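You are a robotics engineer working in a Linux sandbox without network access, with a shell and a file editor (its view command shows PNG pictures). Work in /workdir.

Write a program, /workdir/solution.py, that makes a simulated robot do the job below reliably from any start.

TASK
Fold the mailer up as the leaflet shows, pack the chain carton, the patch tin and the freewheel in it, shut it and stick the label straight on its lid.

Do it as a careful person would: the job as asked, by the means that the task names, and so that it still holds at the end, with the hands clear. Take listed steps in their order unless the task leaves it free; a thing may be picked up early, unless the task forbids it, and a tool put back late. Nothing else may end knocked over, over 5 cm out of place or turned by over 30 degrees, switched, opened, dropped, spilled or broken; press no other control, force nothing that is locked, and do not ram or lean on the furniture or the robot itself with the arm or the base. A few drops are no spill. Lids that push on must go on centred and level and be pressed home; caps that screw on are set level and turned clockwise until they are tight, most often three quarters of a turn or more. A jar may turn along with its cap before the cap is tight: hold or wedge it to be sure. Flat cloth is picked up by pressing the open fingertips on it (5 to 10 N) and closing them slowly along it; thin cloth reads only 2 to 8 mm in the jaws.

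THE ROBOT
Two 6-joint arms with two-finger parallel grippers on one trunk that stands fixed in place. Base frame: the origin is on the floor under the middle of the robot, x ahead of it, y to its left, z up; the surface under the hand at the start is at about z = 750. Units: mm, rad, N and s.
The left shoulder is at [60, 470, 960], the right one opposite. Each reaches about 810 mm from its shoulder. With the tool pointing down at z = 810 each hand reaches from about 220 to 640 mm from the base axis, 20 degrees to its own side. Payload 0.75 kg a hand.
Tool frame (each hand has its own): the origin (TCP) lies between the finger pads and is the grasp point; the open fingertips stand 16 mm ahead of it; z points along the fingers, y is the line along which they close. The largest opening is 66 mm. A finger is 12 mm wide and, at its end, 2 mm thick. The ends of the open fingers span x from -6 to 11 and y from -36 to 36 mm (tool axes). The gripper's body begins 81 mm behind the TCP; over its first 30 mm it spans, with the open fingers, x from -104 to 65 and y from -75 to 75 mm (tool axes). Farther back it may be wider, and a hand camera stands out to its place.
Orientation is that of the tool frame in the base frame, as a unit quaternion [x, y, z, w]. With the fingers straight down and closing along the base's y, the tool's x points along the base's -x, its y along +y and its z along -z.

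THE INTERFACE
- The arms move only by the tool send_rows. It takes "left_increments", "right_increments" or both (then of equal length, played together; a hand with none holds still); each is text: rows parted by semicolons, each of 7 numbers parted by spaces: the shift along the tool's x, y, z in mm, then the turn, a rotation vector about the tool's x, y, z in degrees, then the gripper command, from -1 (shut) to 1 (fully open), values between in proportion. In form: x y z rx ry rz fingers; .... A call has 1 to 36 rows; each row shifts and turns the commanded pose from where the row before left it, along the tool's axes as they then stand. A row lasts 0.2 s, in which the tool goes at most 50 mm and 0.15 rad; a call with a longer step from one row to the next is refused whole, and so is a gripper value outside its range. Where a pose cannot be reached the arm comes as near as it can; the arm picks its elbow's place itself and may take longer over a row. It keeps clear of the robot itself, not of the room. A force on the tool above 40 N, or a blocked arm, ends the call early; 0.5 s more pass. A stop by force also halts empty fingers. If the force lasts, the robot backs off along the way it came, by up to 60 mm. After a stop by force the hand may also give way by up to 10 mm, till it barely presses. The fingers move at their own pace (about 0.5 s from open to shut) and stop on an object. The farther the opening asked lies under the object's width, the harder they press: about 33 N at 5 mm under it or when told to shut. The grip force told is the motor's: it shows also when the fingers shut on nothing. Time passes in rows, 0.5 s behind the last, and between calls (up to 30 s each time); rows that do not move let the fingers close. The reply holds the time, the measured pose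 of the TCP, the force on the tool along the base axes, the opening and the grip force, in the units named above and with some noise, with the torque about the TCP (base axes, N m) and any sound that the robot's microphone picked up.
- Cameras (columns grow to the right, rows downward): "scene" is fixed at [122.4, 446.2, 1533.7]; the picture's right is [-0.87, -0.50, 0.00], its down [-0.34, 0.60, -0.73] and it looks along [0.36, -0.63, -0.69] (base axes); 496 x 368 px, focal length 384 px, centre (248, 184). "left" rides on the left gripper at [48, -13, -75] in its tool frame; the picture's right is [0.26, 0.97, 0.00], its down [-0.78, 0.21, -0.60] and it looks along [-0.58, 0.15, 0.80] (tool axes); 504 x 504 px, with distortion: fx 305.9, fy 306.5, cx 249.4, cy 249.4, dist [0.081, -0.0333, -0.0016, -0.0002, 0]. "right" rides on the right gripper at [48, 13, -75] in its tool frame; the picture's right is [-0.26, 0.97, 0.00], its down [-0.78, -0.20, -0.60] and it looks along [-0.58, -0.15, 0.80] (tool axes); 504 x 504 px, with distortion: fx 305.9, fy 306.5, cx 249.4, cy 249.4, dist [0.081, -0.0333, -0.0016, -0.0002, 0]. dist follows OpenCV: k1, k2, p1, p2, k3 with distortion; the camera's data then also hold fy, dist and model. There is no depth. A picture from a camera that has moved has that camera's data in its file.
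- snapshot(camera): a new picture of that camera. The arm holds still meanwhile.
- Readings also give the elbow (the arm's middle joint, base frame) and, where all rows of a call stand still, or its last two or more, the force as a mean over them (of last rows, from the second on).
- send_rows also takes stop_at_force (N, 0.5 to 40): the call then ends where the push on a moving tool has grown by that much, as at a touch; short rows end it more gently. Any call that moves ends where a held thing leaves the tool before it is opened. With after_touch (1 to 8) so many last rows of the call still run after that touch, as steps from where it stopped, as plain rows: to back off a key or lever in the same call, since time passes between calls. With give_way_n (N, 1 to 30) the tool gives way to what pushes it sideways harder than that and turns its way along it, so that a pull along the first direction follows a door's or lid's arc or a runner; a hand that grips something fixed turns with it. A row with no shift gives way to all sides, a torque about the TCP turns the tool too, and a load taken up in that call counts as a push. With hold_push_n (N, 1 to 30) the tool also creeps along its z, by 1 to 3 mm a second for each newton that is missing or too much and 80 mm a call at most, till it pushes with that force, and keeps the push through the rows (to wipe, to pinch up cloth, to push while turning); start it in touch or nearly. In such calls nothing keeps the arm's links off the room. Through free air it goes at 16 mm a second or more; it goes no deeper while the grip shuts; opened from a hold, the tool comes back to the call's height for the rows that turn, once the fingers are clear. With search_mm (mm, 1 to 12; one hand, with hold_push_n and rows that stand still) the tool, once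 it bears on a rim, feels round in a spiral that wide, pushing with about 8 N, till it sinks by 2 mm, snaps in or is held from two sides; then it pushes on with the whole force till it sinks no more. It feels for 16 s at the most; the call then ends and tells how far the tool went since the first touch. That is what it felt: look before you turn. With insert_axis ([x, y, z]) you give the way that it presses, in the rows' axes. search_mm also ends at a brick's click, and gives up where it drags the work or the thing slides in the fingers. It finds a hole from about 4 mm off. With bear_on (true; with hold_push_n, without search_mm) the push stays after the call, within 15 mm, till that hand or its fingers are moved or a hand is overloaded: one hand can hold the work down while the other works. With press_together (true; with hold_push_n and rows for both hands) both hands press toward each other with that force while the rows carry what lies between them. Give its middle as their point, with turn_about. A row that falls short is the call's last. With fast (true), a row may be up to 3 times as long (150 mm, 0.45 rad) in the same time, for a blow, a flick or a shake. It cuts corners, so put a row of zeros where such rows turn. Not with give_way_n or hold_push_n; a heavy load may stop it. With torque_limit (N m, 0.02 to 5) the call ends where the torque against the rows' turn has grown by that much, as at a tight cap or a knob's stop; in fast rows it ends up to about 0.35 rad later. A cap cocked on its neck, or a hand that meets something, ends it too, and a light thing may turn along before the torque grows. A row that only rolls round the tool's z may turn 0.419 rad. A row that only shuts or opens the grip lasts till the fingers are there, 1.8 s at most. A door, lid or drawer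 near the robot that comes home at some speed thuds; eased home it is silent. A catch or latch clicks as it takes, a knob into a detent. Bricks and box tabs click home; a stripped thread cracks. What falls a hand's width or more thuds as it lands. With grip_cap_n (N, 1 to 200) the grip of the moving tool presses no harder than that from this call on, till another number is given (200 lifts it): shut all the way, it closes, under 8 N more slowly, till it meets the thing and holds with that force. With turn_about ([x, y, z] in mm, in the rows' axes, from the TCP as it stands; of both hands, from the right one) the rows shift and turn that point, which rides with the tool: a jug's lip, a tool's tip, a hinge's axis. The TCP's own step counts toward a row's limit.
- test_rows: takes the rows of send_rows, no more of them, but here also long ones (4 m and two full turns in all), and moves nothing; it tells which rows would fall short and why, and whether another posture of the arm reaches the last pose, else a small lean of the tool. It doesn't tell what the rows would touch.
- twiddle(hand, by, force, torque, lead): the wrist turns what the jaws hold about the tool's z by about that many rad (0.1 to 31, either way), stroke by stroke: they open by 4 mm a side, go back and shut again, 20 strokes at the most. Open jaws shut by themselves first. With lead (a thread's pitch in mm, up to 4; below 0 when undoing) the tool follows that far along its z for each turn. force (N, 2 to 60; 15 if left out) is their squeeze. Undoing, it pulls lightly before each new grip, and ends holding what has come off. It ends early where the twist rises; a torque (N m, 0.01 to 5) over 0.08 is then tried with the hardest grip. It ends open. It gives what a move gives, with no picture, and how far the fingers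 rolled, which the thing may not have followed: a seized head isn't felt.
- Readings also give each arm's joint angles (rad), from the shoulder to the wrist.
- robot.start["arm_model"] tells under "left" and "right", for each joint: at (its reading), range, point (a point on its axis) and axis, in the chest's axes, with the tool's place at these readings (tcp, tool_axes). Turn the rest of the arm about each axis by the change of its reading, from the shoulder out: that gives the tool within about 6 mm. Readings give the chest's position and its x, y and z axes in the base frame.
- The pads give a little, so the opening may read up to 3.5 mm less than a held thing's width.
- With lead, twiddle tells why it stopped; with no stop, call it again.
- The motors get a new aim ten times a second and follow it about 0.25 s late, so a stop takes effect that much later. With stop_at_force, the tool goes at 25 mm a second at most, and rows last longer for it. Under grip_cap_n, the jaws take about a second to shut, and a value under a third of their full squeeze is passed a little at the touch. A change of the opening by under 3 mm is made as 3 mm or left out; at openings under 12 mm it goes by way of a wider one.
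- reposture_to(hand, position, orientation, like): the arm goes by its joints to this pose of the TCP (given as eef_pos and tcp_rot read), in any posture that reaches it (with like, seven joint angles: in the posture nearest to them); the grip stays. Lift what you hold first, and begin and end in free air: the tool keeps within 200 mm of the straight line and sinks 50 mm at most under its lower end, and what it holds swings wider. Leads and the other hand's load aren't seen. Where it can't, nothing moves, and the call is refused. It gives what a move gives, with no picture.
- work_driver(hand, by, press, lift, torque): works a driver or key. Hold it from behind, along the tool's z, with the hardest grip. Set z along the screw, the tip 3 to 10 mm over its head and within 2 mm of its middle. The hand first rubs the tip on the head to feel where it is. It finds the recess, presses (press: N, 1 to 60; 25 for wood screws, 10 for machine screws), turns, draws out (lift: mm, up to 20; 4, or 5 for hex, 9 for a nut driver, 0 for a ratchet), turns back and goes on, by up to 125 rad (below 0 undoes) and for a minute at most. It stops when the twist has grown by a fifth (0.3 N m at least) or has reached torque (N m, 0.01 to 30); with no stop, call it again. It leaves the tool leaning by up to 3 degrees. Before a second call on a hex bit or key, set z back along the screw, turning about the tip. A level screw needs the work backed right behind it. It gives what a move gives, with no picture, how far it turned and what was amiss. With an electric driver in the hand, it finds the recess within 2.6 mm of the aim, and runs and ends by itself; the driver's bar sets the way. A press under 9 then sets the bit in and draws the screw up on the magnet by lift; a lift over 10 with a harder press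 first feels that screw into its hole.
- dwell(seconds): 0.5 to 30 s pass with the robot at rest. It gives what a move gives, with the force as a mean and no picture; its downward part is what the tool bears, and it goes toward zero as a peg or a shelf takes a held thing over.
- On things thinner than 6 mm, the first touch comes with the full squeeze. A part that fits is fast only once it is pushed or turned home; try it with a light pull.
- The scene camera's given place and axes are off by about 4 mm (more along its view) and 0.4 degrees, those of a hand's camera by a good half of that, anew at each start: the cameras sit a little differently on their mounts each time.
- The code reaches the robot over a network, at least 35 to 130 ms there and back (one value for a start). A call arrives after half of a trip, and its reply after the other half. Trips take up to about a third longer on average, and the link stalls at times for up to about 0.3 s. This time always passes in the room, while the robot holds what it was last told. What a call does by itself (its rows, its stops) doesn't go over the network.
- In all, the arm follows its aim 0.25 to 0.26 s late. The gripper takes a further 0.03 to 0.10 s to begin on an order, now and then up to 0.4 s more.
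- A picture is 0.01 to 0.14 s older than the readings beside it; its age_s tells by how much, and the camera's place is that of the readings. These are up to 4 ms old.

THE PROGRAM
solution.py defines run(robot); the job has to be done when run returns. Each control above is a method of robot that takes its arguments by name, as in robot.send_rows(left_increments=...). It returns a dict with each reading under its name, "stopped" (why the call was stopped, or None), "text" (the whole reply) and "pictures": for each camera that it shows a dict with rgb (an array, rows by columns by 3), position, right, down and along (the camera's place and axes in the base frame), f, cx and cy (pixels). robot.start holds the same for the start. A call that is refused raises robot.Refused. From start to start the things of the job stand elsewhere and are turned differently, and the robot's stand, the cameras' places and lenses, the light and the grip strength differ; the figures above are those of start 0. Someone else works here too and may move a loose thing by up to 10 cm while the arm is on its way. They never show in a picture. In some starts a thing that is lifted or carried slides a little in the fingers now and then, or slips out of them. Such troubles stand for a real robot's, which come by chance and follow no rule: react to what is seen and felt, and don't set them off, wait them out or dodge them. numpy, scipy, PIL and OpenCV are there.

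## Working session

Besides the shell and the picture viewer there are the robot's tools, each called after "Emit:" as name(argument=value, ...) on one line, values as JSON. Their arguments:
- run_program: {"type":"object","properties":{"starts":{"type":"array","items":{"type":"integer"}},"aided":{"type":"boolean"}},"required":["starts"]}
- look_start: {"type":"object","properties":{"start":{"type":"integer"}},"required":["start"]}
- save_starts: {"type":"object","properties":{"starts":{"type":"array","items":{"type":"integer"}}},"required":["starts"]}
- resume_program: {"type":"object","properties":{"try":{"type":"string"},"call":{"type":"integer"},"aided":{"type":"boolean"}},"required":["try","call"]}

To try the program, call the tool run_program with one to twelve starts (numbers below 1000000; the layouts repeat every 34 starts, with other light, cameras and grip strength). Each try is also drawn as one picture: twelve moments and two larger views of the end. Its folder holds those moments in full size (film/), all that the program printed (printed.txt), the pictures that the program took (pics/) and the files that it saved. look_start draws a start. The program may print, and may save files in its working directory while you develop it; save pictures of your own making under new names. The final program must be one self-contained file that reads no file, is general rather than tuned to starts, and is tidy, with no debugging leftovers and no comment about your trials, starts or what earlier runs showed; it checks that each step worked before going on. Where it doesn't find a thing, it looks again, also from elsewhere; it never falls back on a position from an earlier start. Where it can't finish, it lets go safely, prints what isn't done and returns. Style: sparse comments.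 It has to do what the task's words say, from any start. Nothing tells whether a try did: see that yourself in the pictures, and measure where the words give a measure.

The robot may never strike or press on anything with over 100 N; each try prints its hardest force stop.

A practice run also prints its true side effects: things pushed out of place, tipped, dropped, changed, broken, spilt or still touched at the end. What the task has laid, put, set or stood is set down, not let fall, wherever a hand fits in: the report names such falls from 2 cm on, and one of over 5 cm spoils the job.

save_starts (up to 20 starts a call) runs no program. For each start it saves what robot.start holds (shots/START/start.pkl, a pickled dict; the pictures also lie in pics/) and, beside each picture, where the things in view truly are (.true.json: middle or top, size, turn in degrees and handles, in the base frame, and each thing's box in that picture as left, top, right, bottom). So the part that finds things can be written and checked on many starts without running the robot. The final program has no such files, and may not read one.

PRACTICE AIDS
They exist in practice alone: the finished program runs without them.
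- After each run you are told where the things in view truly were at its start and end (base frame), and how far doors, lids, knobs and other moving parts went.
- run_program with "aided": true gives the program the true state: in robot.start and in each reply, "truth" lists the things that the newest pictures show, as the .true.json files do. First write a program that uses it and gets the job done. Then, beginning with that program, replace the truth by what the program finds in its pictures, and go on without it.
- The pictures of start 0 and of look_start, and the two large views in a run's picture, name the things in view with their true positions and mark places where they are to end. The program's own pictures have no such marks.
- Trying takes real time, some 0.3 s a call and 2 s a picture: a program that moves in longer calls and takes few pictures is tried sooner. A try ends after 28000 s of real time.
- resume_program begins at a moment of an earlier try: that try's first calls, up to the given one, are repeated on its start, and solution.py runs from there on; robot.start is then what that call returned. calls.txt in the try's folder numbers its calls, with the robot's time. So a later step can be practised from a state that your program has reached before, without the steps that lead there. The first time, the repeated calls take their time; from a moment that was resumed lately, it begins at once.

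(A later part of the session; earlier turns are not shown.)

Emit:
run_program(starts=[1,2,5,8,9,10,12,13,17,22], aided=true)

```text
start 1: the program crashed; ended at 1456 s after 529 calls; force stops 0; side effects: none; picture: runs/097_start1/film.png
truly, at the start (base frame, mm): mailer middle [314.0, -102.0, 751.0], turned -92.0 degrees; chain carton middle [556.0, 174.0, 759.0], turned 26.0 degrees; mailer inside top [318.0, -102.0, 753.0], turned -92.0 degrees; patch tin middle [273.0, 184.0, 758.0], turned 103.0 degrees; freewheel middle [395.0, 204.0, 758.0], turned 118.0 degrees; label middle [508.0, -374.0, 825.0], turned -80.0 degrees; mailer left inner wall middle [320.0, 92.0, 751.0], turned to 0.0 degrees (shut 90.0, open 0.0); mailer left wall top middle [319.0, 58.0, 751.0], turned to 0.0 degrees (shut 90.0, open 0.0); mailer back wall middle [402.0, -105.0, 751.0], turned to -0.0 degrees (shut 90.0, open 0.0); mailer right outer wall middle [310.0, -227.0, 751.0], turned to -0.0 degrees (shut 90.0, open 0.0); mailer left outer wall middle [318.0, 23.0, 751.0], turned to -0.0 degrees (shut 90.0, open 0.0); mailer front wall middle [226.0, -100.0, 751.0], turned to 0.0 degrees (shut 90.0, open 0.0); mailer right back ear middle [397.0, -220.0, 751.0], turned to 0.0 degrees (shut 90.0, open 0.0); mailer right wall top middle [309.0, -262.0, 751.0], turned to 0.0 degrees (shut 90.0, open 0.0); mailer right front ear middle [224.0, -215.0, 751.0], turned to -0.0 degrees (shut 90.0, open 0.0); mailer left back ear middle [404.0, 10.0, 751.0], turned to 0.0 degrees (shut 90.0, open 0.0)
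truly, at the end (base frame, mm): label middle [377.0, -62.0, 814.0], turned -90.0 degrees; mailer right wall top middle [373.0, -130.0, 814.0], turned to 91.9 degrees (shut 90.0, open 0.0); mailer right outer wall middle [373.0, -133.0, 783.0], turned to 89.6 degrees (shut 90.0, open 0.0); mailer right lid wing middle [374.0, -122.0, 789.0], turned to 89.0 degrees (shut 90.0, open 0.0); mailer right inner wall middle [373.0, -126.0, 783.0], turned to 87.5 degrees (shut 90.0, open 0.0); mailer left wall top middle [373.0, 51.0, 815.0], turned to 87.5 degrees (shut 90.0, open 0.0); mailer lid middle [374.0, -40.0, 812.0], turned to 91.5 degrees (shut 90.0, open 0.0); mailer left outer wall middle [373.0, 54.0, 783.0], turned to 89.6 degrees (shut 90.0, open 0.0); mailer left inner wall middle [373.0, 47.0, 784.0], turned to 91.8 degrees (shut 90.0, open 0.0); mailer left lid wing middle [374.0, 40.0, 789.0], turned to 96.9 degrees (shut 90.0, open 0.0); label feeder middle [548.0, -367.0, 787.0], turned -80.0 degrees; mailer front wall middle [316.0, -40.0, 783.0], turned to 89.4 degrees (shut 90.0, open 0.0); mailer tuck flap middle [319.0, -40.0, 782.0], turned to 88.1 degrees (shut 90.0, open 0.0); mailer back wall middle [429.0, -39.0, 783.0], turned to 90.9 degrees (shut 90.0, open 0.0)
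truly, parts that move: mailer left inner wall turns from 90 (shut) to 0 (open) degrees: 0 at the start, 0 to 110.4 on the way, 91.8 at the end; mailer left wall top turns from 90 (shut) to 0 (open) degrees: 0 at the start, -0.1 to 98.4 on the way, 87.5 at the end; mailer back wall turns from 90 (shut) to 0 (open) degrees: -0 at the start, -0.1 to 91.2 on the way, 90.9 at the end; mailer right outer wall turns from 90 (shut) to 0 (open) degrees: -0 at the start, -0 to 91 on the way, 89.6 at the end; mailer left outer wall turns from 90 (shut) to 0 (open) degrees: -0 at the start, -0 to 90.5 on the way, 89.6 at the end; mailer front wall turns from 90 (shut) to 0 (open) degrees: 0 at the start, 0 to 151.3 on the way, 89.4 at the end; mailer right back ear turns from 90 (shut) to 0 (open) degrees: 0 at the start, -0.1 to 172 on the way, 89.6 at the end; mailer right wall top turns from 90 (shut) to 0 (open) degrees: 0 at the start, -0.2 to 98.3 on the way, 91.9 at the end
!! 181 overfold_front (): the front has sprung back
!! 201 overfold_front (): the front has sprung back
!! 501 stick_label (): the right hand cannot reach [346. -56. 910.]
END 529 1455.8 [372 -39 751 y-90 t0] BW91 FW89 LIW92 LLW97 LOW90 LWT88 L92 RIW88 RLW89 ROW90 RWT92 TF88
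Traceback (most recent call last):
  File "solution.py", line 1910, in run
    finally: print('END',robot.n,b.reply['clock'],robot.angles() if 'mailer' in robot.T else ''); robot.save()
                                                                                                  ~~~~~~~~~~^^
  File "solution.py", line 1885, in save
    pickle.dump(s.log,open('log.pkl','wb')); pickle.dump((st,s.states),open('states.pkl','wb'))
                                             ~~~~~~~~~~~^^^^^^^^^^^^^^^^^^^^^^^^^^^^^^^^^^^^^^^
_pickle.PicklingError: Can't pickle <class '<run_path>.Pinch'>: import of module '<run_path>' failed

start 2: the program crashed; ended at 1283 s after 463 calls; force stops 0; side effects: none; picture: runs/097_start2/film.png
truly, at the start (base frame, mm): mailer middle [324.0, -147.0, 751.0], turned -121.0 degrees; chain carton middle [341.0, 189.0, 759.0], turned 117.0 degrees; mailer inside top [328.0, -149.0, 753.0], turned -121.0 degrees; patch tin middle [461.0, 279.0, 758.0], turned 153.0 degrees; freewheel middle [591.0, 78.0, 758.0], turned -110.0 degrees; label middle [531.0, -399.0, 825.0], turned -118.0 degrees; mailer left front ear middle [308.0, -3.0, 751.0], turned to -0.0 degrees (shut 90.0, open 0.0); mailer left inner wall middle [423.0, 20.0, 751.0], turned to 0.0 degrees (shut 90.0, open 0.0); mailer left wall top middle [406.0, -9.0, 751.0], turned to 0.0 degrees (shut 90.0, open 0.0); mailer left outer wall middle [388.0, -39.0, 751.0], turned to -0.0 degrees (shut 90.0, open 0.0); mailer back wall middle [400.0, -192.0, 751.0], turned to -0.0 degrees (shut 90.0, open 0.0); mailer right back ear middle [340.0, -290.0, 751.0], turned to 0.0 degrees (shut 90.0, open 0.0); mailer right outer wall middle [260.0, -254.0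, 751.0], turned to -0.0 degrees (shut 90.0, open 0.0); mailer lid middle [474.0, -236.0, 751.0], turned to -0.0 degrees (shut 90.0, open 0.0); mailer right lid wing middle [421.0, -326.0, 751.0], turned to 0.0 degrees (shut 90.0, open 0.0); mailer right wall top middle [242.0, -284.0, 751.0], turned to 0.0 degrees (shut 90.0, open 0.0)
truly, at the end (base frame, mm): mailer middle [356.0, -25.0, 751.0], turned -93.0 degrees; label middle [359.0, -42.0, 814.0], turned -92.0 degrees; mailer right wall top middle [352.0, -115.0, 815.0], turned to 86.8 degrees (shut 90.0, open 0.0); mailer right outer wall middle [352.0, -119.0, 783.0], turned to 89.6 degrees (shut 90.0, open 0.0); mailer right lid wing middle [354.0, -107.0, 789.0], turned to 89.0 degrees (shut 90.0, open 0.0); mailer right inner wall middle [352.0, -111.0, 784.0], turned to 92.5 degrees (shut 90.0, open 0.0); mailer left wall top middle [360.0, 65.0, 815.0], turned to 81.1 degrees (shut 90.0, open 0.0); mailer left outer wall middle [360.0, 68.0, 783.0], turned to 89.6 degrees (shut 90.0, open 0.0); mailer left inner wall middle [360.0, 61.0, 785.0], turned to 98.2 degrees (shut 90.0, open 0.0); mailer lid middle [357.0, -25.0, 812.0], turned to 91.5 degrees (shut 90.0, open 0.0); mailer back wall middle [412.0, -28.0, 783.0], turned to 90.9 degrees (shut 90.0, open 0.0); mailer front wall middle [299.0, -23.0, 783.0], turned to 89.4 degrees (shut 90.0, open 0.0); label feeder middle [568.0, -419.0, 787.0], turned -119.0 degrees; mailer leaflet middle [778.0, -194.0, 883.0], turned -89.0 degrees
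truly, parts that move: mailer left front ear turns from 90 (shut) to 0 (open) degrees: -0 at the start, -47 to 152.3 on the way, 89.5 at the end; mailer left inner wall turns from 90 (shut) to 0 (open) degrees: 0 at the start, -0.1 to 111.7 on the way, 98.2 at the end; mailer left wall top turns from 90 (shut) to 0 (open) degrees: 0 at the start, -0.2 to 99.2 on the way, 81.1 at the end; mailer left outer wall turns from 90 (shut) to 0 (open) degrees: -0 at the start, -0 to 90.6 on the way, 89.6 at the end; mailer back wall turns from 90 (shut) to 0 (open) degrees: -0 at the start, -0.1 to 92 on the way, 90.9 at the end; mailer right back ear turns from 90 (shut) to 0 (open) degrees: 0 at the start, -0.1 to 172 on the way, 89.5 at the end; mailer right outer wall turns from 90 (shut) to 0 (open) degrees: -0 at the start, -0 to 91 on the way, 89.6 at the end; mailer lid turns from 90 (shut) to 0 (open) degrees: -0 at the start, -57.6 to 91.5 on the way, 91.5 at the end
END 463 1283.3 [356 -25 751 y-93 t0] BW91 FW89 LIW98 LOW90 LWT81 L92 RIW92 RLW89 ROW90 RWT87
Traceback (most recent call last):
  File "solution.py", line 1910, in run
    finally: print('END',robot.n,b.reply['clock'],robot.angles() if 'mailer' in robot.T else ''); robot.save()
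                                                                                                  ~~~~~~~~~~^^
  File "solution.py", line 1885, in save
    pickle.dump(s.log,open('log.pkl','wb')); pickle.dump((st,s.states),open('states.pkl','wb'))
                                             ~~~~~~~~~~~^^^^^^^^^^^^^^^^^^^^^^^^^^^^^^^^^^^^^^^
_pickle.PicklingError: Can't pickle <class '<run_path>.Pinch'>: import of module '<run_path>' failed

start 5: the program ran to its end; ended at 843 s after 292 calls; force stops 2, the hardest at 40 N; side effects: none; picture: runs/097_start5/film.png
truly, at the start (base frame, mm): mailer middle [263.0, -184.0, 751.0], turned -101.0 degrees; chain carton middle [583.0, 157.0, 759.0], turned -55.0 degrees; mailer inside top [267.0, -185.0, 753.0], turned -101.0 degrees; patch tin middle [458.0, 130.0, 758.0], turned -125.0 degrees; freewheel middle [241.0, 92.0, 758.0], turned 60.0 degrees; label middle [386.0, -462.0, 825.0], turned -100.0 degrees; mailer right lid wing middle [414.0, -321.0, 751.0], turned to 0.0 degrees (shut 90.0, open 0.0); label feeder middle [426.0, -469.0, 787.0], turned -100.0 degrees; mailer right back ear middle [326.0, -314.0, 751.0], turned to 0.0 degrees (shut 90.0, open 0.0); mailer lid middle [434.0, -217.0, 751.0], turned to -0.0 degrees (shut 90.0, open 0.0); mailer back wall middle [349.0, -201.0, 751.0], turned to -0.0 degrees (shut 90.0, open 0.0); mailer right outer wall middle [239.0, -307.0, 751.0], turned to -0.0 degrees (shut 90.0, open 0.0); mailer right wall top middle [232.0, -341.0, 751.0], turned to 0.0 degrees (shut 90.0, open 0.0); mailer left inner wall middle [300.0, 6.0, 751.0], turned to 0.0 degrees (shut 90.0, open 0.0); mailer right inner wall middle [226.0, -375.0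, 751.0], turned to 0.0 degrees (shut 90.0, open 0.0); mailer tuck flap middle [515.0, -233.0, 751.0], turned to -0.0 degrees (shut 90.0, open 0.0)
truly, at the end (base frame, mm): mailer middle [377.0, -18.0, 788.0], turned -84.0 degrees; chain carton middle [583.0, 157.0, 759.0], turned -55.0 degrees; patch tin middle [419.0, 262.0, 758.0], turned 180.0 degrees; freewheel middle [514.0, 245.0, 758.0], turned 95.0 degrees; label middle [386.0, -462.0, 825.0], turned -100.0 degrees; mailer left inner wall middle [358.0, 175.0, 789.0], turned to -0.0 degrees (shut 90.0, open 0.0); mailer right wall top middle [424.0, -146.0, 828.0], turned to 49.0 degrees (shut 90.0, open 0.0); mailer left wall top middle [362.0, 141.0, 789.0], turned to -0.1 degrees (shut 90.0, open 0.0); mailer right front ear middle [381.0, -107.0, 834.0], turned to 91.7 degrees (shut 90.0, open 0.0); mailer right outer wall middle [404.0, -129.0, 807.0], turned to 51.3 degrees (shut 90.0, open 0.0); mailer right inner wall middle [429.0, -115.0, 837.0], turned to 63.0 degrees (shut 90.0, open 0.0); mailer left outer wall middle [365.0, 106.0, 789.0], turned to 0.1 degrees (shut 90.0, open 0.0); mailer left front ear middle [364.0, 72.0, 834.0], turned to 87.8 degrees (shut 90.0, open 0.0); mailer left back ear middle [439.0, 79.0, 779.0], turned to 87.6 degrees (shut 90.0, open 0.0); mailer right back ear middle [456.0, -95.0, 778.0], turned to 102.0 degrees (shut 90.0, open 0.0); mailer front wall middle [353.0, -21.0, 850.0], turned to 87.0 degrees (shut 90.0, open 0.0)
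truly, parts that move: mailer right lid wing turns from 90 (shut) to 0 (open) degrees: 0 at the start, -6.4 to 0.6 on the way, -1.1 at the end; mailer right back ear turns from 90 (shut) to 0 (open) degrees: 0 at the start, -0.1 to 172 on the way, 102 at the end; mailer lid turns from 90 (shut) to 0 (open) degrees: -0 at the start, -0.1 to 0.1 on the way, 0 at the end; mailer back wall turns from 90 (shut) to 0 (open) degrees: -0 at the start, -0.1 to 91.4 on the way, 86.6 at the end; mailer right outer wall turns from 90 (shut) to 0 (open) degrees: -0 at the start, -0 to 91 on the way, 51.3 at the end; mailer right wall top turns from 90 (shut) to 0 (open) degrees: 0 at the start, -1 to 98.1 on the way, 49 at the end; mailer left inner wall turns from 90 (shut) to 0 (open) degrees: 0 at the start, 0 to 0.1 on the way, -0 at the end; mailer right inner wall turns from 90 (shut) to 0 (open) degrees: 0 at the start, 0 to 109 on the way, 63 at the end
!! 248 roll_right_side (): stopped in row 4 (left hand): the force on the tool passed its limit at 40 N (the readings are from after the stop); the commanded pose is now the measured one
!! 272 roll_right_side (): stopped in row 7 (right hand): the force on the tool passed its limit at 40 N (the readings are from after the stop); the commanded pose is now the measured one
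!! 282 roll_right_side (): the mailer is not to be seen
!! 292 roll_right_side (): the mailer is not to be seen
FAILED 292 the mailer is not to be seen ['fold', 'work', 'look_again']
END 292 827.1 [377 -18 788 y-84 t41] FW87 LBE88 LFE88 RBE102 RFE92 RIW63 ROW51 RWT49

start 8: the program ran to its end; ended at 1306 s after 507 calls; force stops 0; side effects: none; picture: runs/097_start8/film.png
truly, at the start (base frame, mm): mailer middle [315.0, -92.0, 751.0], turned -117.0 degrees; chain carton middle [488.0, 200.0, 759.0], turned 58.0 degrees; mailer inside top [318.0, -94.0, 753.0], turned -117.0 degrees; patch tin middle [517.0, 66.0, 758.0], turned -30.0 degrees; freewheel middle [320.0, 163.0, 758.0], turned -63.0 degrees; label middle [340.0, -441.0, 825.0], turned -107.0 degrees; mailer right back ear middle [341.0, -234.0, 751.0], turned to 0.0 degrees (shut 90.0, open 0.0); mailer right lid wing middle [424.0, -265.0, 751.0], turned to 0.0 degrees (shut 90.0, open 0.0); mailer back wall middle [393.0, -132.0, 751.0], turned to -0.0 degrees (shut 90.0, open 0.0); mailer left front ear middle [289.0, 49.0, 751.0], turned to -0.0 degrees (shut 90.0, open 0.0); mailer right outer wall middle [259.0, -204.0, 751.0], turned to -0.0 degrees (shut 90.0, open 0.0); mailer lid middle [471.0, -170.0, 751.0], turned to -0.0 degrees (shut 90.0, open 0.0); mailer right wall top middle [243.0, -235.0, 751.0], turned to 0.0 degrees (shut 90.0, open 0.0); mailer right inner wall middle [228.0, -266.0, 751.0], turned to 0.0 degrees (shut 90.0, open 0.0); mailer left outer wall middle [371.0, 20.0, 751.0], turned to -0.0 degrees (shut 90.0, open 0.0); mailer left wall top middle [386.0, 51.0, 751.0], turned to 0.0 degrees (shut 90.0, open 0.0)
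truly, at the end (base frame, mm): mailer middle [360.0, -25.0, 751.0], turned -89.0 degrees; label middle [340.0, -441.0, 825.0], turned -107.0 degrees; mailer right wall top middle [361.0, -115.0, 815.0], turned to 89.1 degrees (shut 90.0, open 0.0); mailer right outer wall middle [361.0, -119.0, 783.0], turned to 89.6 degrees (shut 90.0, open 0.0); mailer right lid wing middle [362.0, -107.0, 789.0], turned to 89.0 degrees (shut 90.0, open 0.0); mailer right inner wall middle [361.0, -111.0, 784.0], turned to 90.2 degrees (shut 90.0, open 0.0); mailer left wall top middle [359.0, 65.0, 814.0], turned to 91.1 degrees (shut 90.0, open 0.0); label feeder middle [379.0, -453.0, 787.0], turned -107.0 degrees; mailer left outer wall middle [359.0, 69.0, 783.0], turned to 89.6 degrees (shut 90.0, open 0.0); mailer left inner wall middle [359.0, 61.0, 783.0], turned to 88.2 degrees (shut 90.0, open 0.0); mailer left lid wing middle [360.0, 54.0, 789.0], turned to 97.4 degrees (shut 90.0, open 0.0); mailer lid middle [360.0, -25.0, 812.0], turned to 91.4 degrees (shut 90.0, open 0.0); mailer tuck flap middle [306.0, -25.0, 782.0], turned to 88.2 degrees (shut 90.0, open 0.0); mailer front wall middle [303.0, -26.0, 783.0], turned to 89.4 degrees (shut 90.0, open 0.0); mailer back wall middle [416.0, -24.0, 783.0], turned to 91.0 degrees (shut 90.0, open 0.0); mailer leaflet middle [752.0, -259.0, 883.0], turned -103.0 degrees
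truly, parts that move: mailer right back ear turns from 90 (shut) to 0 (open) degrees: 0 at the start, -0.1 to 172 on the way, 89.5 at the end; mailer right lid wing turns from 90 (shut) to 0 (open) degrees: 0 at the start, 0 to 110.9 on the way, 89 at the end; mailer back wall turns from 90 (shut) to 0 (open) degrees: -0 at the start, -0.1 to 92.4 on the way, 91 at the end; mailer left front ear turns from 90 (shut) to 0 (open) degrees: -0 at the start, -44.4 to 151 on the way, 89.5 at the end; mailer right outer wall turns from 90 (shut) to 0 (open) degrees: -0 at the start, -0.1 to 91 on the way, 89.6 at the end; mailer lid turns from 90 (shut) to 0 (open) degrees: -0 at the start, -31.6 to 91.5 on the way, 91.4 at the end; mailer right wall top turns from 90 (shut) to 0 (open) degrees: 0 at the start, -1.5 to 95.4 on the way, 89.1 at the end; mailer right inner wall turns from 90 (shut) to 0 (open) degrees: 0 at the start, -0.1 to 111.3 on the way, 90.2 at the end
!! 436 shut (): a wing of the lid sticks out
!! 471 shut (): a wing of the lid sticks out
!! 489 shut (): a wing of the lid sticks out
!! 507 shut (): a wing of the lid sticks out
FAILED 507 a wing of the lid sticks out ['close', 'work', 'shut']
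END 507 1304.3 [360 -25 751 y-89 t0] BW91 FW89 LIW88 LLW97 LOW90 LWT91 L91 RIW90 RLW89 ROW90 RWT89 TF88

start 9: the program crashed; ended at 1557 s after 557 calls; force stops 0; side effects: none; picture: runs/097_start9/film.png
truly, at the start (base frame, mm): mailer middle [317.0, -195.0, 751.0], turned -67.0 degrees; chain carton middle [437.0, 179.0, 759.0], turned 87.0 degrees; mailer inside top [320.0, -193.0, 753.0], turned -67.0 degrees; patch tin middle [600.0, 212.0, 758.0], turned 48.0 degrees; freewheel middle [271.0, 243.0, 758.0], turned 180.0 degrees; label middle [492.0, -417.0, 825.0], turned -124.0 degrees; mailer left inner wall middle [242.0, -16.0, 751.0], turned to 0.0 degrees (shut 90.0, open 0.0); mailer left back ear middle [352.0, -55.0, 751.0], turned to 0.0 degrees (shut 90.0, open 0.0); mailer left lid wing middle [437.0, -30.0, 751.0], turned to 0.0 degrees (shut 90.0, open 0.0); mailer left wall top middle [255.0, -47.0, 751.0], turned to 0.0 degrees (shut 90.0, open 0.0); mailer left outer wall middle [268.0, -79.0, 751.0], turned to -0.0 degrees (shut 90.0, open 0.0); mailer left front ear middle [192.0, -122.0, 751.0], turned to -0.0 degrees (shut 90.0, open 0.0); mailer front wall middle [236.0, -229.0, 751.0], turned to 0.0 degrees (shut 90.0, open 0.0); mailer back wall middle [398.0, -160.0, 751.0], turned to -0.0 degrees (shut 90.0, open 0.0); mailer lid middle [478.0, -127.0, 751.0], turned to -0.0 degrees (shut 90.0, open 0.0); mailer tuck flap middle [554.0, -95.0, 751.0], turned to -0.0 degrees (shut 90.0, open 0.0)
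truly, at the end (base frame, mm): mailer middle [371.0, -28.0, 751.0], turned -91.0 degrees; label middle [375.0, -48.0, 814.0], turned -92.0 degrees; mailer right wall top middle [370.0, -118.0, 815.0], turned to 87.4 degrees (shut 90.0, open 0.0); mailer right outer wall middle [370.0, -121.0, 783.0], turned to 89.6 degrees (shut 90.0, open 0.0); mailer right lid wing middle [371.0, -110.0, 789.0], turned to 89.0 degrees (shut 90.0, open 0.0); mailer right inner wall middle [370.0, -114.0, 784.0], turned to 91.9 degrees (shut 90.0, open 0.0); mailer left wall top middle [373.0, 62.0, 815.0], turned to 82.6 degrees (shut 90.0, open 0.0); mailer left outer wall middle [373.0, 66.0, 783.0], turned to 89.6 degrees (shut 90.0, open 0.0); mailer left inner wall middle [373.0, 59.0, 784.0], turned to 96.7 degrees (shut 90.0, open 0.0); mailer lid middle [372.0, -28.0, 812.0], turned to 91.5 degrees (shut 90.0, open 0.0); mailer front wall middle [315.0, -27.0, 783.0], turned to 89.4 degrees (shut 90.0, open 0.0); mailer tuck flap middle [318.0, -27.0, 782.0], turned to 88.1 degrees (shut 90.0, open 0.0); mailer back wall middle [427.0, -29.0, 783.0], turned to 90.9 degrees (shut 90.0, open 0.0); label feeder middle [526.0, -440.0, 787.0], turned -125.0 degrees
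truly, parts that move: mailer left inner wall turns from 90 (shut) to 0 (open) degrees: 0 at the start, 0 to 105.1 on the way, 96.7 at the end; mailer left back ear turns from 90 (shut) to 0 (open) degrees: 0 at the start, -0.1 to 172 on the way, 89.5 at the end; mailer left lid wing turns from 90 (shut) to 0 (open) degrees: 0 at the start, -0.3 to 162.7 on the way, 97.1 at the end; mailer left wall top turns from 90 (shut) to 0 (open) degrees: 0 at the start, -0.1 to 98.6 on the way, 82.6 at the end; mailer left outer wall turns from 90 (shut) to 0 (open) degrees: -0 at the start, -0.3 to 90.4 on the way, 89.6 at the end; mailer left front ear turns from 90 (shut) to 0 (open) degrees: -0 at the start, -45.1 to 151.4 on the way, 89.5 at the end; mailer front wall turns from 90 (shut) to 0 (open) degrees: 0 at the start, -0.1 to 149 on the way, 89.4 at the end; mailer back wall turns from 90 (shut) to 0 (open) degrees: -0 at the start, -0 to 91.2 on the way, 90.9 at the end
!! 33 lay_out (): the chain carton is not in the fingers
!! 197 overfold_front (): the front has sprung back
!! 217 overfold_front (): the front has sprung back
!! 237 overfold_front (): the front has sprung back
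END 557 1557.1 [371 -28 751 y-91 t0] BW91 FW89 LIW97 LOW90 LWT83 L92 RIW92 RLW89 ROW90 RWT87 TF88
Traceback (most recent call last):
  File "solution.py", line 1910, in run
    finally: print('END',robot.n,b.reply['clock'],robot.angles() if 'mailer' in robot.T else ''); robot.save()
                                                                                                  ~~~~~~~~~~^^
  File "solution.py", line 1885, in save
    pickle.dump(s.log,open('log.pkl','wb')); pickle.dump((st,s.states),open('states.pkl','wb'))
                                             ~~~~~~~~~~~^^^^^^^^^^^^^^^^^^^^^^^^^^^^^^^^^^^^^^^
_pickle.PicklingError: Can't pickle <class '<run_path>.Pinch'>: import of module '<run_path>' failed

start 10: the program crashed; ended at 1460 s after 536 calls; force stops 0; side effects: none; picture: runs/097_start10/film.png
truly, at the start (base frame, mm): mailer middle [394.0, -172.0, 751.0], turned -108.0 degrees; chain carton middle [502.0, 275.0, 759.0], turned 35.0 degrees; mailer inside top [398.0, -173.0, 753.0], turned -108.0 degrees; patch tin middle [572.0, 72.0, 758.0], turned -176.0 degrees; freewheel middle [360.0, 173.0, 758.0], turned -152.0 degrees; label middle [541.0, -463.0, 825.0], turned -59.0 degrees; mailer right outer wall middle [356.0, -291.0, 751.0], turned to -0.0 degrees (shut 90.0, open 0.0); mailer right front ear middle [276.0, -255.0, 751.0], turned to -0.0 degrees (shut 90.0, open 0.0); mailer right wall top middle [345.0, -324.0, 751.0], turned to 0.0 degrees (shut 90.0, open 0.0); mailer front wall middle [310.0, -145.0, 751.0], turned to 0.0 degrees (shut 90.0, open 0.0); mailer right inner wall middle [334.0, -357.0, 751.0], turned to 0.0 degrees (shut 90.0, open 0.0); mailer right back ear middle [441.0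, -308.0, 751.0], turned to 0.0 degrees (shut 90.0, open 0.0); mailer back wall middle [478.0, -199.0, 751.0], turned to -0.0 degrees (shut 90.0, open 0.0); mailer right lid wing middle [528.0, -326.0, 751.0], turned to 0.0 degrees (shut 90.0, open 0.0); mailer left front ear middle [347.0, -36.0, 751.0], turned to -0.0 degrees (shut 90.0, open 0.0); mailer left outer wall middle [432.0, -53.0, 751.0], turned to -0.0 degrees (shut 90.0, open 0.0)
truly, at the end (base frame, mm): label middle [377.0, -47.0, 814.0], turned -88.0 degrees; mailer right wall top middle [376.0, -115.0, 814.0], turned to 92.5 degrees (shut 90.0, open 0.0); mailer right outer wall middle [376.0, -118.0, 783.0], turned to 89.6 degrees (shut 90.0, open 0.0); mailer right lid wing middle [377.0, -107.0, 789.0], turned to 89.0 degrees (shut 90.0, open 0.0); mailer right inner wall middle [375.0, -111.0, 783.0], turned to 86.8 degrees (shut 90.0, open 0.0); mailer left wall top middle [373.0, 66.0, 814.0], turned to 93.6 degrees (shut 90.0, open 0.0); mailer left outer wall middle [373.0, 69.0, 783.0], turned to 89.6 degrees (shut 90.0, open 0.0); mailer left inner wall middle [373.0, 62.0, 783.0], turned to 85.7 degrees (shut 90.0, open 0.0); mailer left lid wing middle [374.0, 55.0, 789.0], turned to 95.7 degrees (shut 90.0, open 0.0); mailer lid middle [375.0, -24.0, 812.0], turned to 91.5 degrees (shut 90.0, open 0.0); mailer front wall middle [317.0, -25.0, 783.0], turned to 89.4 degrees (shut 90.0, open 0.0); mailer tuck flap middle [321.0, -25.0, 782.0], turned to 88.1 degrees (shut 90.0, open 0.0); mailer back wall middle [430.0, -24.0, 783.0], turned to 90.9 degrees (shut 90.0, open 0.0); label feeder middle [576.0, -442.0, 787.0], turned -59.0 degrees
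truly, parts that move: mailer right outer wall turns from 90 (shut) to 0 (open) degrees: -0 at the start, -0 to 91 on the way, 89.6 at the end; mailer right front ear turns from 90 (shut) to 0 (open) degrees: -0 at the start, -54.9 to 151.8 on the way, 89.5 at the end; mailer right wall top turns from 90 (shut) to 0 (open) degrees: 0 at the start, -1.5 to 98.1 on the way, 92.5 at the end; mailer front wall turns from 90 (shut) to 0 (open) degrees: 0 at the start, -0.2 to 153.8 on the way, 89.4 at the end; mailer right inner wall turns from 90 (shut) to 0 (open) degrees: 0 at the start, -0.1 to 111.5 on the way, 86.8 at the end; mailer right back ear turns from 90 (shut) to 0 (open) degrees: 0 at the start, -0.1 to 172 on the way, 89.5 at the end; mailer back wall turns from 90 (shut) to 0 (open) degrees: -0 at the start, -0.1 to 91.2 on the way, 90.9 at the end; mailer right lid wing turns from 90 (shut) to 0 (open) degrees: 0 at the start, -6.1 to 104.8 on the way, 89 at the end
!! 181 overfold_front (): the front has sprung back
!! 197 overfold_front (): the front has sprung back
!! 213 overfold_front (): the front has sprung back
END 536 1460.0 [354 -37 751 y-88 t0] BW91 FW89 LIW86 LLW96 LOW90 LWT94 L92 RIW87 RLW89 ROW90 RWT92
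Traceback (most recent call last):
  File "solution.py", line 1910, in run
    finally: print('END',robot.n,b.reply['clock'],robot.angles() if 'mailer' in robot.T else ''); robot.save()
                                                                                                  ~~~~~~~~~~^^
  File "solution.py", line 1885, in save
    pickle.dump(s.log,open('log.pkl','wb')); pickle.dump((st,s.states),open('states.pkl','wb'))
                                             ~~~~~~~~~~~^^^^^^^^^^^^^^^^^^^^^^^^^^^^^^^^^^^^^^^
_pickle.PicklingError: Can't pickle <class '<run_path>.Pinch'>: import of module '<run_path>' failed

start 12: the program crashed; ended at 1575 s after 598 calls; force stops 2, the hardest at 40 N; side effects: none; picture: runs/097_start12/film.png
truly, at the start (base frame, mm): mailer middle [306.0, -210.0, 751.0], turned -58.0 degrees; chain carton middle [537.0, 195.0, 759.0], turned -149.0 degrees; mailer inside top [310.0, -207.0, 753.0], turned -58.0 degrees; patch tin middle [308.0, 220.0, 758.0], turned -173.0 degrees; freewheel middle [250.0, 81.0, 758.0], turned -179.0 degrees; label middle [311.0, -612.0, 825.0], turned -70.0 degrees; mailer left lid wing middle [399.0, -28.0, 751.0], turned to 0.0 degrees (shut 90.0, open 0.0); mailer left back ear middle [319.0, -66.0, 751.0], turned to 0.0 degrees (shut 90.0, open 0.0); mailer right back ear middle [440.0, -262.0, 751.0], turned to 0.0 degrees (shut 90.0, open 0.0); mailer right outer wall middle [372.0, -316.0, 751.0], turned to -0.0 degrees (shut 90.0, open 0.0); mailer right wall top middle [390.0, -345.0, 751.0], turned to 0.0 degrees (shut 90.0, open 0.0); mailer right inner wall middle [408.0, -375.0, 751.0], turned to 0.0 degrees (shut 90.0, open 0.0); mailer left wall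 top middle [222.0, -74.0, 751.0], turned to 0.0 degrees (shut 90.0, open 0.0); mailer left outer wall middle [240.0, -103.0, 751.0], turned to -0.0 degrees (shut 90.0, open 0.0); mailer left inner wall middle [204.0, -45.0, 751.0], turned to 0.0 degrees (shut 90.0, open 0.0); mailer lid middle [455.0, -118.0, 751.0], turned to -0.0 degrees (shut 90.0, open 0.0)
truly, at the end (base frame, mm): mailer middle [362.0, -32.0, 751.0], turned -89.0 degrees; label middle [363.0, -51.0, 814.0], turned -89.0 degrees; mailer right wall top middle [364.0, -122.0, 815.0], turned to 87.7 degrees (shut 90.0, open 0.0); mailer right outer wall middle [364.0, -125.0, 783.0], turned to 89.6 degrees (shut 90.0, open 0.0); mailer right lid wing middle [365.0, -114.0, 789.0], turned to 89.0 degrees (shut 90.0, open 0.0); mailer right inner wall middle [364.0, -118.0, 784.0], turned to 91.7 degrees (shut 90.0, open 0.0); mailer left wall top middle [360.0, 59.0, 815.0], turned to 82.7 degrees (shut 90.0, open 0.0); mailer left outer wall middle [360.0, 62.0, 783.0], turned to 89.6 degrees (shut 90.0, open 0.0); mailer left inner wall middle [360.0, 55.0, 784.0], turned to 96.6 degrees (shut 90.0, open 0.0); mailer lid middle [363.0, -32.0, 812.0], turned to 91.5 degrees (shut 90.0, open 0.0); mailer front wall middle [305.0, -33.0, 783.0], turned to 89.4 degrees (shut 90.0, open 0.0); mailer tuck flap middle [308.0, -33.0, 782.0], turned to 88.1 degrees (shut 90.0, open 0.0); mailer back wall middle [418.0, -31.0, 783.0], turned to 90.9 degrees (shut 90.0, open 0.0); label feeder middle [349.0, -599.0, 787.0], turned -70.0 degrees; mailer leaflet middle [716.0, -212.0, 883.0], turned -91.0 degrees
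truly, parts that move: mailer left lid wing turns from 90 (shut) to 0 (open) degrees: 0 at the start, -0.2 to 163 on the way, 97.3 at the end; mailer left back ear turns from 90 (shut) to 0 (open) degrees: 0 at the start, -0.1 to 172 on the way, 89.5 at the end; mailer right back ear turns from 90 (shut) to 0 (open) degrees: 0 at the start, -0.2 to 172 on the way, 89.7 at the end; mailer right outer wall turns from 90 (shut) to 0 (open) degrees: -0 at the start, -0 to 91.5 on the way, 89.6 at the end; mailer right wall top turns from 90 (shut) to 0 (open) degrees: 0 at the start, 0 to 98.2 on the way, 87.7 at the end; mailer right inner wall turns from 90 (shut) to 0 (open) degrees: 0 at the start, -0.1 to 109.3 on the way, 91.7 at the end; mailer left wall top turns from 90 (shut) to 0 (open) degrees: 0 at the start, -0.1 to 98.4 on the way, 82.7 at the end; mailer left outer wall turns from 90 (shut) to 0 (open) degrees: -0 at the start, -0 to 90.5 on the way, 89.6 at the end
!! 189 overfold_front (): the front has sprung back
!! 209 overfold_front (): the front has sprung back
!! 311 lift_side (-1,): stopped in row 3 (left hand): the force on the tool passed its limit at 40 N (the readings are from after the stop); the commanded pose is now the measured one
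!! 325 lift_side (-1,): stopped in row 4 (left hand): the force on the tool passed its limit at 40 N (the readings are from after the stop); the commanded pose is now the measured one
!! 449 pack ('chain carton',): the left hand cannot reach [557. 206. 860.]
!! 462 pack ('chain carton',): the left hand cannot reach [557. 206. 860.]
!! 475 pack ('chain carton',): the left hand cannot reach [557. 206. 860.]
END 598 1574.9 [362 -32 751 y-89 t0] BW91 FW89 LIW97 LOW90 LWT83 L92 RIW92 RLW89 ROW90 RWT88 TF88
Traceback (most recent call last):
  File "solution.py", line 1910, in run
    finally: print('END',robot.n,b.reply['clock'],robot.angles() if 'mailer' in robot.T else ''); robot.save()
                                                                                                  ~~~~~~~~~~^^
  File "solution.py", line 1885, in save
    pickle.dump(s.log,open('log.pkl','wb')); pickle.dump((st,s.states),open('states.pkl','wb'))
                                             ~~~~~~~~~~~^^^^^^^^^^^^^^^^^^^^^^^^^^^^^^^^^^^^^^^
_pickle.PicklingError: Can't pickle <class '<run_path>.Pinch'>: import of module '<run_path>' failed

start 13: the program crashed; ended at 1292 s after 483 calls; force stops 0; side effects: none; picture: runs/097_start13/film.png
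truly, at the start (base frame, mm): mailer middle [328.0, -123.0, 751.0], turned -129.0 degrees; chain carton middle [601.0, 176.0, 759.0], turned 9.0 degrees; mailer inside top [331.0, -125.0, 753.0], turned -129.0 degrees; patch tin middle [479.0, 222.0, 758.0], turned -48.0 degrees; freewheel middle [565.0, 57.0, 758.0], turned 53.0 degrees; label middle [590.0, -471.0, 825.0], turned -57.0 degrees; mailer left front ear middle [333.0, 21.0, 751.0], turned to -0.0 degrees (shut 90.0, open 0.0); mailer left wall top middle [429.0, 1.0, 751.0], turned to 0.0 degrees (shut 90.0, open 0.0); mailer left inner wall middle [451.0, 28.0, 751.0], turned to 0.0 degrees (shut 90.0, open 0.0); mailer left outer wall middle [407.0, -26.0, 751.0], turned to -0.0 degrees (shut 90.0, open 0.0); mailer front wall middle [260.0, -67.0, 751.0], turned to 0.0 degrees (shut 90.0, open 0.0); mailer right outer wall middle [249.0, -220.0, 751.0], turned to -0.0 degrees (shut 90.0, open 0.0); mailer right back ear middle [323.0, -266.0, 751.0], turned to 0.0 degrees (shut 90.0, open 0.0); mailer back wall middle [396.0, -178.0, 751.0], turned to -0.0 degrees (shut 90.0, open 0.0); mailer right wall top middle [227.0, -247.0, 751.0], turned to 0.0 degrees (shut 90.0, open 0.0); mailer right front ear middle [188.0, -157.0, 751.0], turned to -0.0 degrees (shut 90.0, open 0.0)
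truly, at the end (base frame, mm): mailer middle [361.0, -32.0, 751.0], turned -89.0 degrees; label middle [363.0, -51.0, 814.0], turned -90.0 degrees; mailer right wall top middle [362.0, -122.0, 815.0], turned to 84.1 degrees (shut 90.0, open 0.0); mailer right outer wall middle [362.0, -126.0, 783.0], turned to 89.6 degrees (shut 90.0, open 0.0); mailer right lid wing middle [363.0, -115.0, 789.0], turned to 89.0 degrees (shut 90.0, open 0.0); mailer right inner wall middle [362.0, -119.0, 784.0], turned to 95.2 degrees (shut 90.0, open 0.0); mailer left wall top middle [360.0, 58.0, 815.0], turned to 89.4 degrees (shut 90.0, open 0.0); mailer left outer wall middle [360.0, 61.0, 783.0], turned to 89.6 degrees (shut 90.0, open 0.0); mailer left inner wall middle [360.0, 54.0, 784.0], turned to 90.0 degrees (shut 90.0, open 0.0); mailer left lid wing middle [361.0, 47.0, 789.0], turned to 97.9 degrees (shut 90.0, open 0.0); mailer lid middle [361.0, -32.0, 812.0], turned to 91.5 degrees (shut 90.0, open 0.0); mailer tuck flap middle [307.0, -33.0, 782.0], turned to 88.1 degrees (shut 90.0, open 0.0); mailer front wall middle [304.0, -33.0, 783.0], turned to 89.4 degrees (shut 90.0, open 0.0); mailer back wall middle [417.0, -32.0, 783.0], turned to 90.9 degrees (shut 90.0, open 0.0); label feeder middle [624.0, -449.0, 787.0], turned -57.0 degrees; mailer leaflet middle [775.0, -116.0, 883.0], turned -87.0 degrees
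truly, parts that move: mailer left front ear turns from 90 (shut) to 0 (open) degrees: -0 at the start, -43.9 to 154.4 on the way, 89.5 at the end; mailer left wall top turns from 90 (shut) to 0 (open) degrees: 0 at the start, -0.2 to 98.4 on the way, 89.4 at the end; mailer left inner wall turns from 90 (shut) to 0 (open) degrees: 0 at the start, 0 to 111.2 on the way, 90 at the end; mailer left outer wall turns from 90 (shut) to 0 (open) degrees: -0 at the start, -0 to 90.4 on the way, 89.6 at the end; mailer front wall turns from 90 (shut) to 0 (open) degrees: 0 at the start, -0.1 to 146.4 on the way, 89.4 at the end; mailer right outer wall turns from 90 (shut) to 0 (open) degrees: -0 at the start, -0.1 to 91.3 on the way, 89.6 at the end; mailer right back ear turns from 90 (shut) to 0 (open) degrees: 0 at the start, -0.1 to 172 on the way, 89.5 at the end; mailer back wall turns from 90 (shut) to 0 (open) degrees: -0 at the start, -0.1 to 91.2 on the way, 90.9 at the end
END 483 1291.9 [361 -32 751 y-89 t0] BW91 FW89 LIW90 LLW98 LOW90 LWT89 L92 RIW95 RLW89 ROW90 RWT84 TF88
Traceback (most recent call last):
  File "solution.py", line 1910, in run
    finally: print('END',robot.n,b.reply['clock'],robot.angles() if 'mailer' in robot.T else ''); robot.save()
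                                                                                                  ~~~~~~~~~~^^
  File "solution.py", line 1885, in save
    pickle.dump(s.log,open('log.pkl','wb')); pickle.dump((st,s.states),open('states.pkl','wb'))
                                             ~~~~~~~~~~~^^^^^^^^^^^^^^^^^^^^^^^^^^^^^^^^^^^^^^^
_pickle.PicklingError: Can't pickle <class '<run_path>.Pinch'>: import of module '<run_path>' failed

start 17: the program ran to its end; ended at 1450 s after 525 calls; force stops 0; side effects: none; picture: runs/097_start17/film.png
truly, at the start (base frame, mm): mailer middle [291.0, -48.0, 751.0], turned -115.0 degrees; chain carton middle [549.0, 97.0, 759.0], turned 9.0 degrees; mailer inside top [295.0, -49.0, 753.0], turned -115.0 degrees; patch tin middle [357.0, 296.0, 758.0], turned -8.0 degrees; freewheel middle [243.0, 158.0, 758.0], turned -178.0 degrees; label middle [442.0, -330.0, 825.0], turned -123.0 degrees; mailer right back ear middle [321.0, -188.0, 751.0], turned to 0.0 degrees (shut 90.0, open 0.0); mailer back wall middle [371.0, -85.0, 751.0], turned to -0.0 degrees (shut 90.0, open 0.0); mailer left inner wall middle [373.0, 128.0, 751.0], turned to 0.0 degrees (shut 90.0, open 0.0); mailer right outer wall middle [239.0, -161.0, 751.0], turned to -0.0 degrees (shut 90.0, open 0.0); mailer right lid wing middle [405.0, -217.0, 751.0], turned to 0.0 degrees (shut 90.0, open 0.0); mailer left wall top middle [359.0, 97.0, 751.0], turned to 0.0 degrees (shut 90.0, open 0.0); mailer lid middle [449.0, -121.0, 751.0], turned to -0.0 degrees (shut 90.0, open 0.0); mailer right wall top middle [224.0, -193.0, 751.0], turned to 0.0 degrees (shut 90.0, open 0.0); mailer left outer wall middle [344.0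, 66.0, 751.0], turned to -0.0 degrees (shut 90.0, open 0.0); mailer right inner wall middle [209.0, -224.0, 751.0], turned to 0.0 degrees (shut 90.0, open 0.0)
truly, at the end (base frame, mm): mailer middle [267.0, -14.0, 752.0], turned -91.0 degrees; chain carton middle [491.0, 296.0, 759.0], turned 0.0 degrees; mailer inside top [271.0, -14.0, 753.0], turned -91.0 degrees; patch tin middle [357.0, 296.0, 758.0], turned -8.0 degrees; freewheel middle [601.0, 292.0, 758.0], turned -59.0 degrees; label middle [442.0, -330.0, 825.0], turned -123.0 degrees; mailer front wall middle [179.0, -12.0, 752.0], turned to 0.2 degrees (shut 90.0, open 0.0); mailer right front ear middle [178.0, -127.0, 752.0], turned to 0.3 degrees (shut 90.0, open 0.0); mailer right outer wall middle [265.0, -139.0, 752.0], turned to -0.0 degrees (shut 90.0, open 0.0); mailer right wall top middle [264.0, -174.0, 752.0], turned to 0.9 degrees (shut 90.0, open 0.0); mailer left front ear middle [182.0, 103.0, 752.0], turned to 0.3 degrees (shut 90.0, open 0.0); mailer right back ear middle [352.0, -100.0, 776.0], turned to 101.4 degrees (shut 90.0, open 0.0); mailer back wall middle [355.0, -15.0, 752.0], turned to -0.0 degrees (shut 90.0, open 0.0); mailer left outer wall middle [269.0, 111.0, 752.0], turned to -0.0 degrees (shut 90.0, open 0.0); mailer right inner wall middle [263.0, -208.0, 752.0], turned to 0.1 degrees (shut 90.0, open 0.0); mailer left wall top middle [270.0, 146.0, 752.0], turned to 1.0 degrees (shut 90.0, open 0.0)
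truly, parts that move: mailer right back ear turns from 90 (shut) to 0 (open) degrees: 0 at the start, -0.1 to 172 on the way, 101.4 at the end; mailer back wall turns from 90 (shut) to 0 (open) degrees: -0 at the start, -0 to -0 on the way, -0 at the end; mailer left inner wall turns from 90 (shut) to 0 (open) degrees: 0 at the start, 0 to 0.2 on the way, 0.2 at the end; mailer right outer wall turns from 90 (shut) to 0 (open) degrees: -0 at the start, -0 to -0 on the way, -0 at the end; mailer right lid wing turns from 90 (shut) to 0 (open) degrees: 0 at the start, 0 to 0.1 on the way, 0.1 at the end; mailer left wall top turns from 90 (shut) to 0 (open) degrees: 0 at the start, -0.1 to 1.1 on the way, 1 at the end; mailer lid turns from 90 (shut) to 0 (open) degrees: -0 at the start, -0 to -0 on the way, 0 at the end; mailer right wall top turns from 90 (shut) to 0 (open) degrees: 0 at the start, 0 to 1 on the way, 0.9 at the end
!! 305 raise_front (): the card does not come up
!! 381 raise_front (): the card does not come up
!! 453 raise_front (): the card does not come up
!! 525 raise_front (): the card does not come up
FAILED 525 the card does not come up ['fold', 'work', 'raise_front']
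END 525 1450.4 [267 -14 752 y-91 t0] RBE101

start 22: the program ran to its end; ended at 1305 s after 491 calls; force stops 0; side effects: none; picture: runs/097_start22/film.png
truly, at the start (base frame, mm): mailer middle [318.0, -109.0, 751.0], turned -92.0 degrees; chain carton middle [571.0, 212.0, 759.0], turned -81.0 degrees; mailer inside top [322.0, -109.0, 753.0], turned -92.0 degrees; patch tin middle [469.0, 78.0, 758.0], turned 85.0 degrees; freewheel middle [420.0, 176.0, 758.0], turned 64.0 degrees; label middle [428.0, -481.0, 825.0], turned -72.0 degrees; mailer left wall top middle [323.0, 50.0, 751.0], turned to 0.0 degrees (shut 90.0, open 0.0); mailer left inner wall middle [324.0, 85.0, 751.0], turned to 0.0 degrees (shut 90.0, open 0.0); mailer left outer wall middle [322.0, 16.0, 751.0], turned to -0.0 degrees (shut 90.0, open 0.0); mailer right back ear middle [401.0, -227.0, 751.0], turned to 0.0 degrees (shut 90.0, open 0.0); mailer right outer wall middle [314.0, -234.0, 751.0], turned to -0.0 degrees (shut 90.0, open 0.0); mailer left back ear middle [408.0, 3.0, 751.0], turned to 0.0 degrees (shut 90.0, open 0.0); mailer back wall middle [406.0, -112.0, 751.0], turned to -0.0 degrees (shut 90.0, open 0.0); mailer right wall top middle [313.0, -269.0, 751.0], turned to 0.0 degrees (shut 90.0, open 0.0); mailer left front ear middle [235.0, 8.0, 751.0], turned to -0.0 degrees (shut 90.0, open 0.0); mailer right lid wing middle [489.0, -220.0, 751.0], turned to 0.0 degrees (shut 90.0, open 0.0)
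truly, at the end (base frame, mm): label middle [428.0, -481.0, 825.0], turned -72.0 degrees; label feeder middle [466.0, -468.0, 787.0], turned -72.0 degrees; mailer left wall top middle [354.0, 53.0, 815.0], turned to 86.5 degrees (shut 90.0, open 0.0); mailer left outer wall middle [354.0, 56.0, 783.0], turned to 89.6 degrees (shut 90.0, open 0.0); mailer left lid wing middle [356.0, 41.0, 789.0], turned to 97.6 degrees (shut 90.0, open 0.0); mailer lid middle [359.0, -38.0, 812.0], turned to 91.2 degrees (shut 90.0, open 0.0); mailer back wall middle [415.0, -35.0, 783.0], turned to 91.2 degrees (shut 90.0, open 0.0); mailer front wall middle [302.0, -40.0, 783.0], turned to 89.2 degrees (shut 90.0, open 0.0); mailer right wall top middle [363.0, -128.0, 815.0], turned to 85.1 degrees (shut 90.0, open 0.0); mailer right inner wall middle [363.0, -124.0, 784.0], turned to 94.3 degrees (shut 90.0, open 0.0)
truly, parts that move: mailer left wall top turns from 90 (shut) to 0 (open) degrees: 0 at the start, -0.1 to 98.7 on the way, 86.5 at the end; mailer left inner wall turns from 90 (shut) to 0 (open) degrees: 0 at the start, 0 to 110 on the way, 92.9 at the end; mailer left outer wall turns from 90 (shut) to 0 (open) degrees: -0 at the start, -0 to 90.4 on the way, 89.6 at the end; mailer right back ear turns from 90 (shut) to 0 (open) degrees: 0 at the start, -0.1 to 172 on the way, 89.5 at the end; mailer right outer wall turns from 90 (shut) to 0 (open) degrees: -0 at the start, -0 to 91 on the way, 89.6 at the end; mailer left back ear turns from 90 (shut) to 0 (open) degrees: 0 at the start, 0 to 172 on the way, 89.5 at the end; mailer back wall turns from 90 (shut) to 0 (open) degrees: -0 at the start, -0.1 to 91.2 on the way, 91.2 at the end; mailer right wall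 top turns from 90 (shut) to 0 (open) degrees: 0 at the start, 0 to 98.2 on the way, 85.1 at the end
!! 309 pack ('patch tin',): the patch tin has slipped out
!! 455 stick_label (): the label is no longer where it was
!! 467 stick_label (): the label is no longer where it was
!! 479 stick_label (): the label is no longer where it was
!! 491 stick_label (): the label is no longer where it was
FAILED 491 the label is no longer where it was ['label', 'work', 'stick_label']
END 491 1304.8 [359 -38 751 y-87 t0] BW91 FW89 LLW98 LOW90 LWT86 L91 RIW94 RWT85
```

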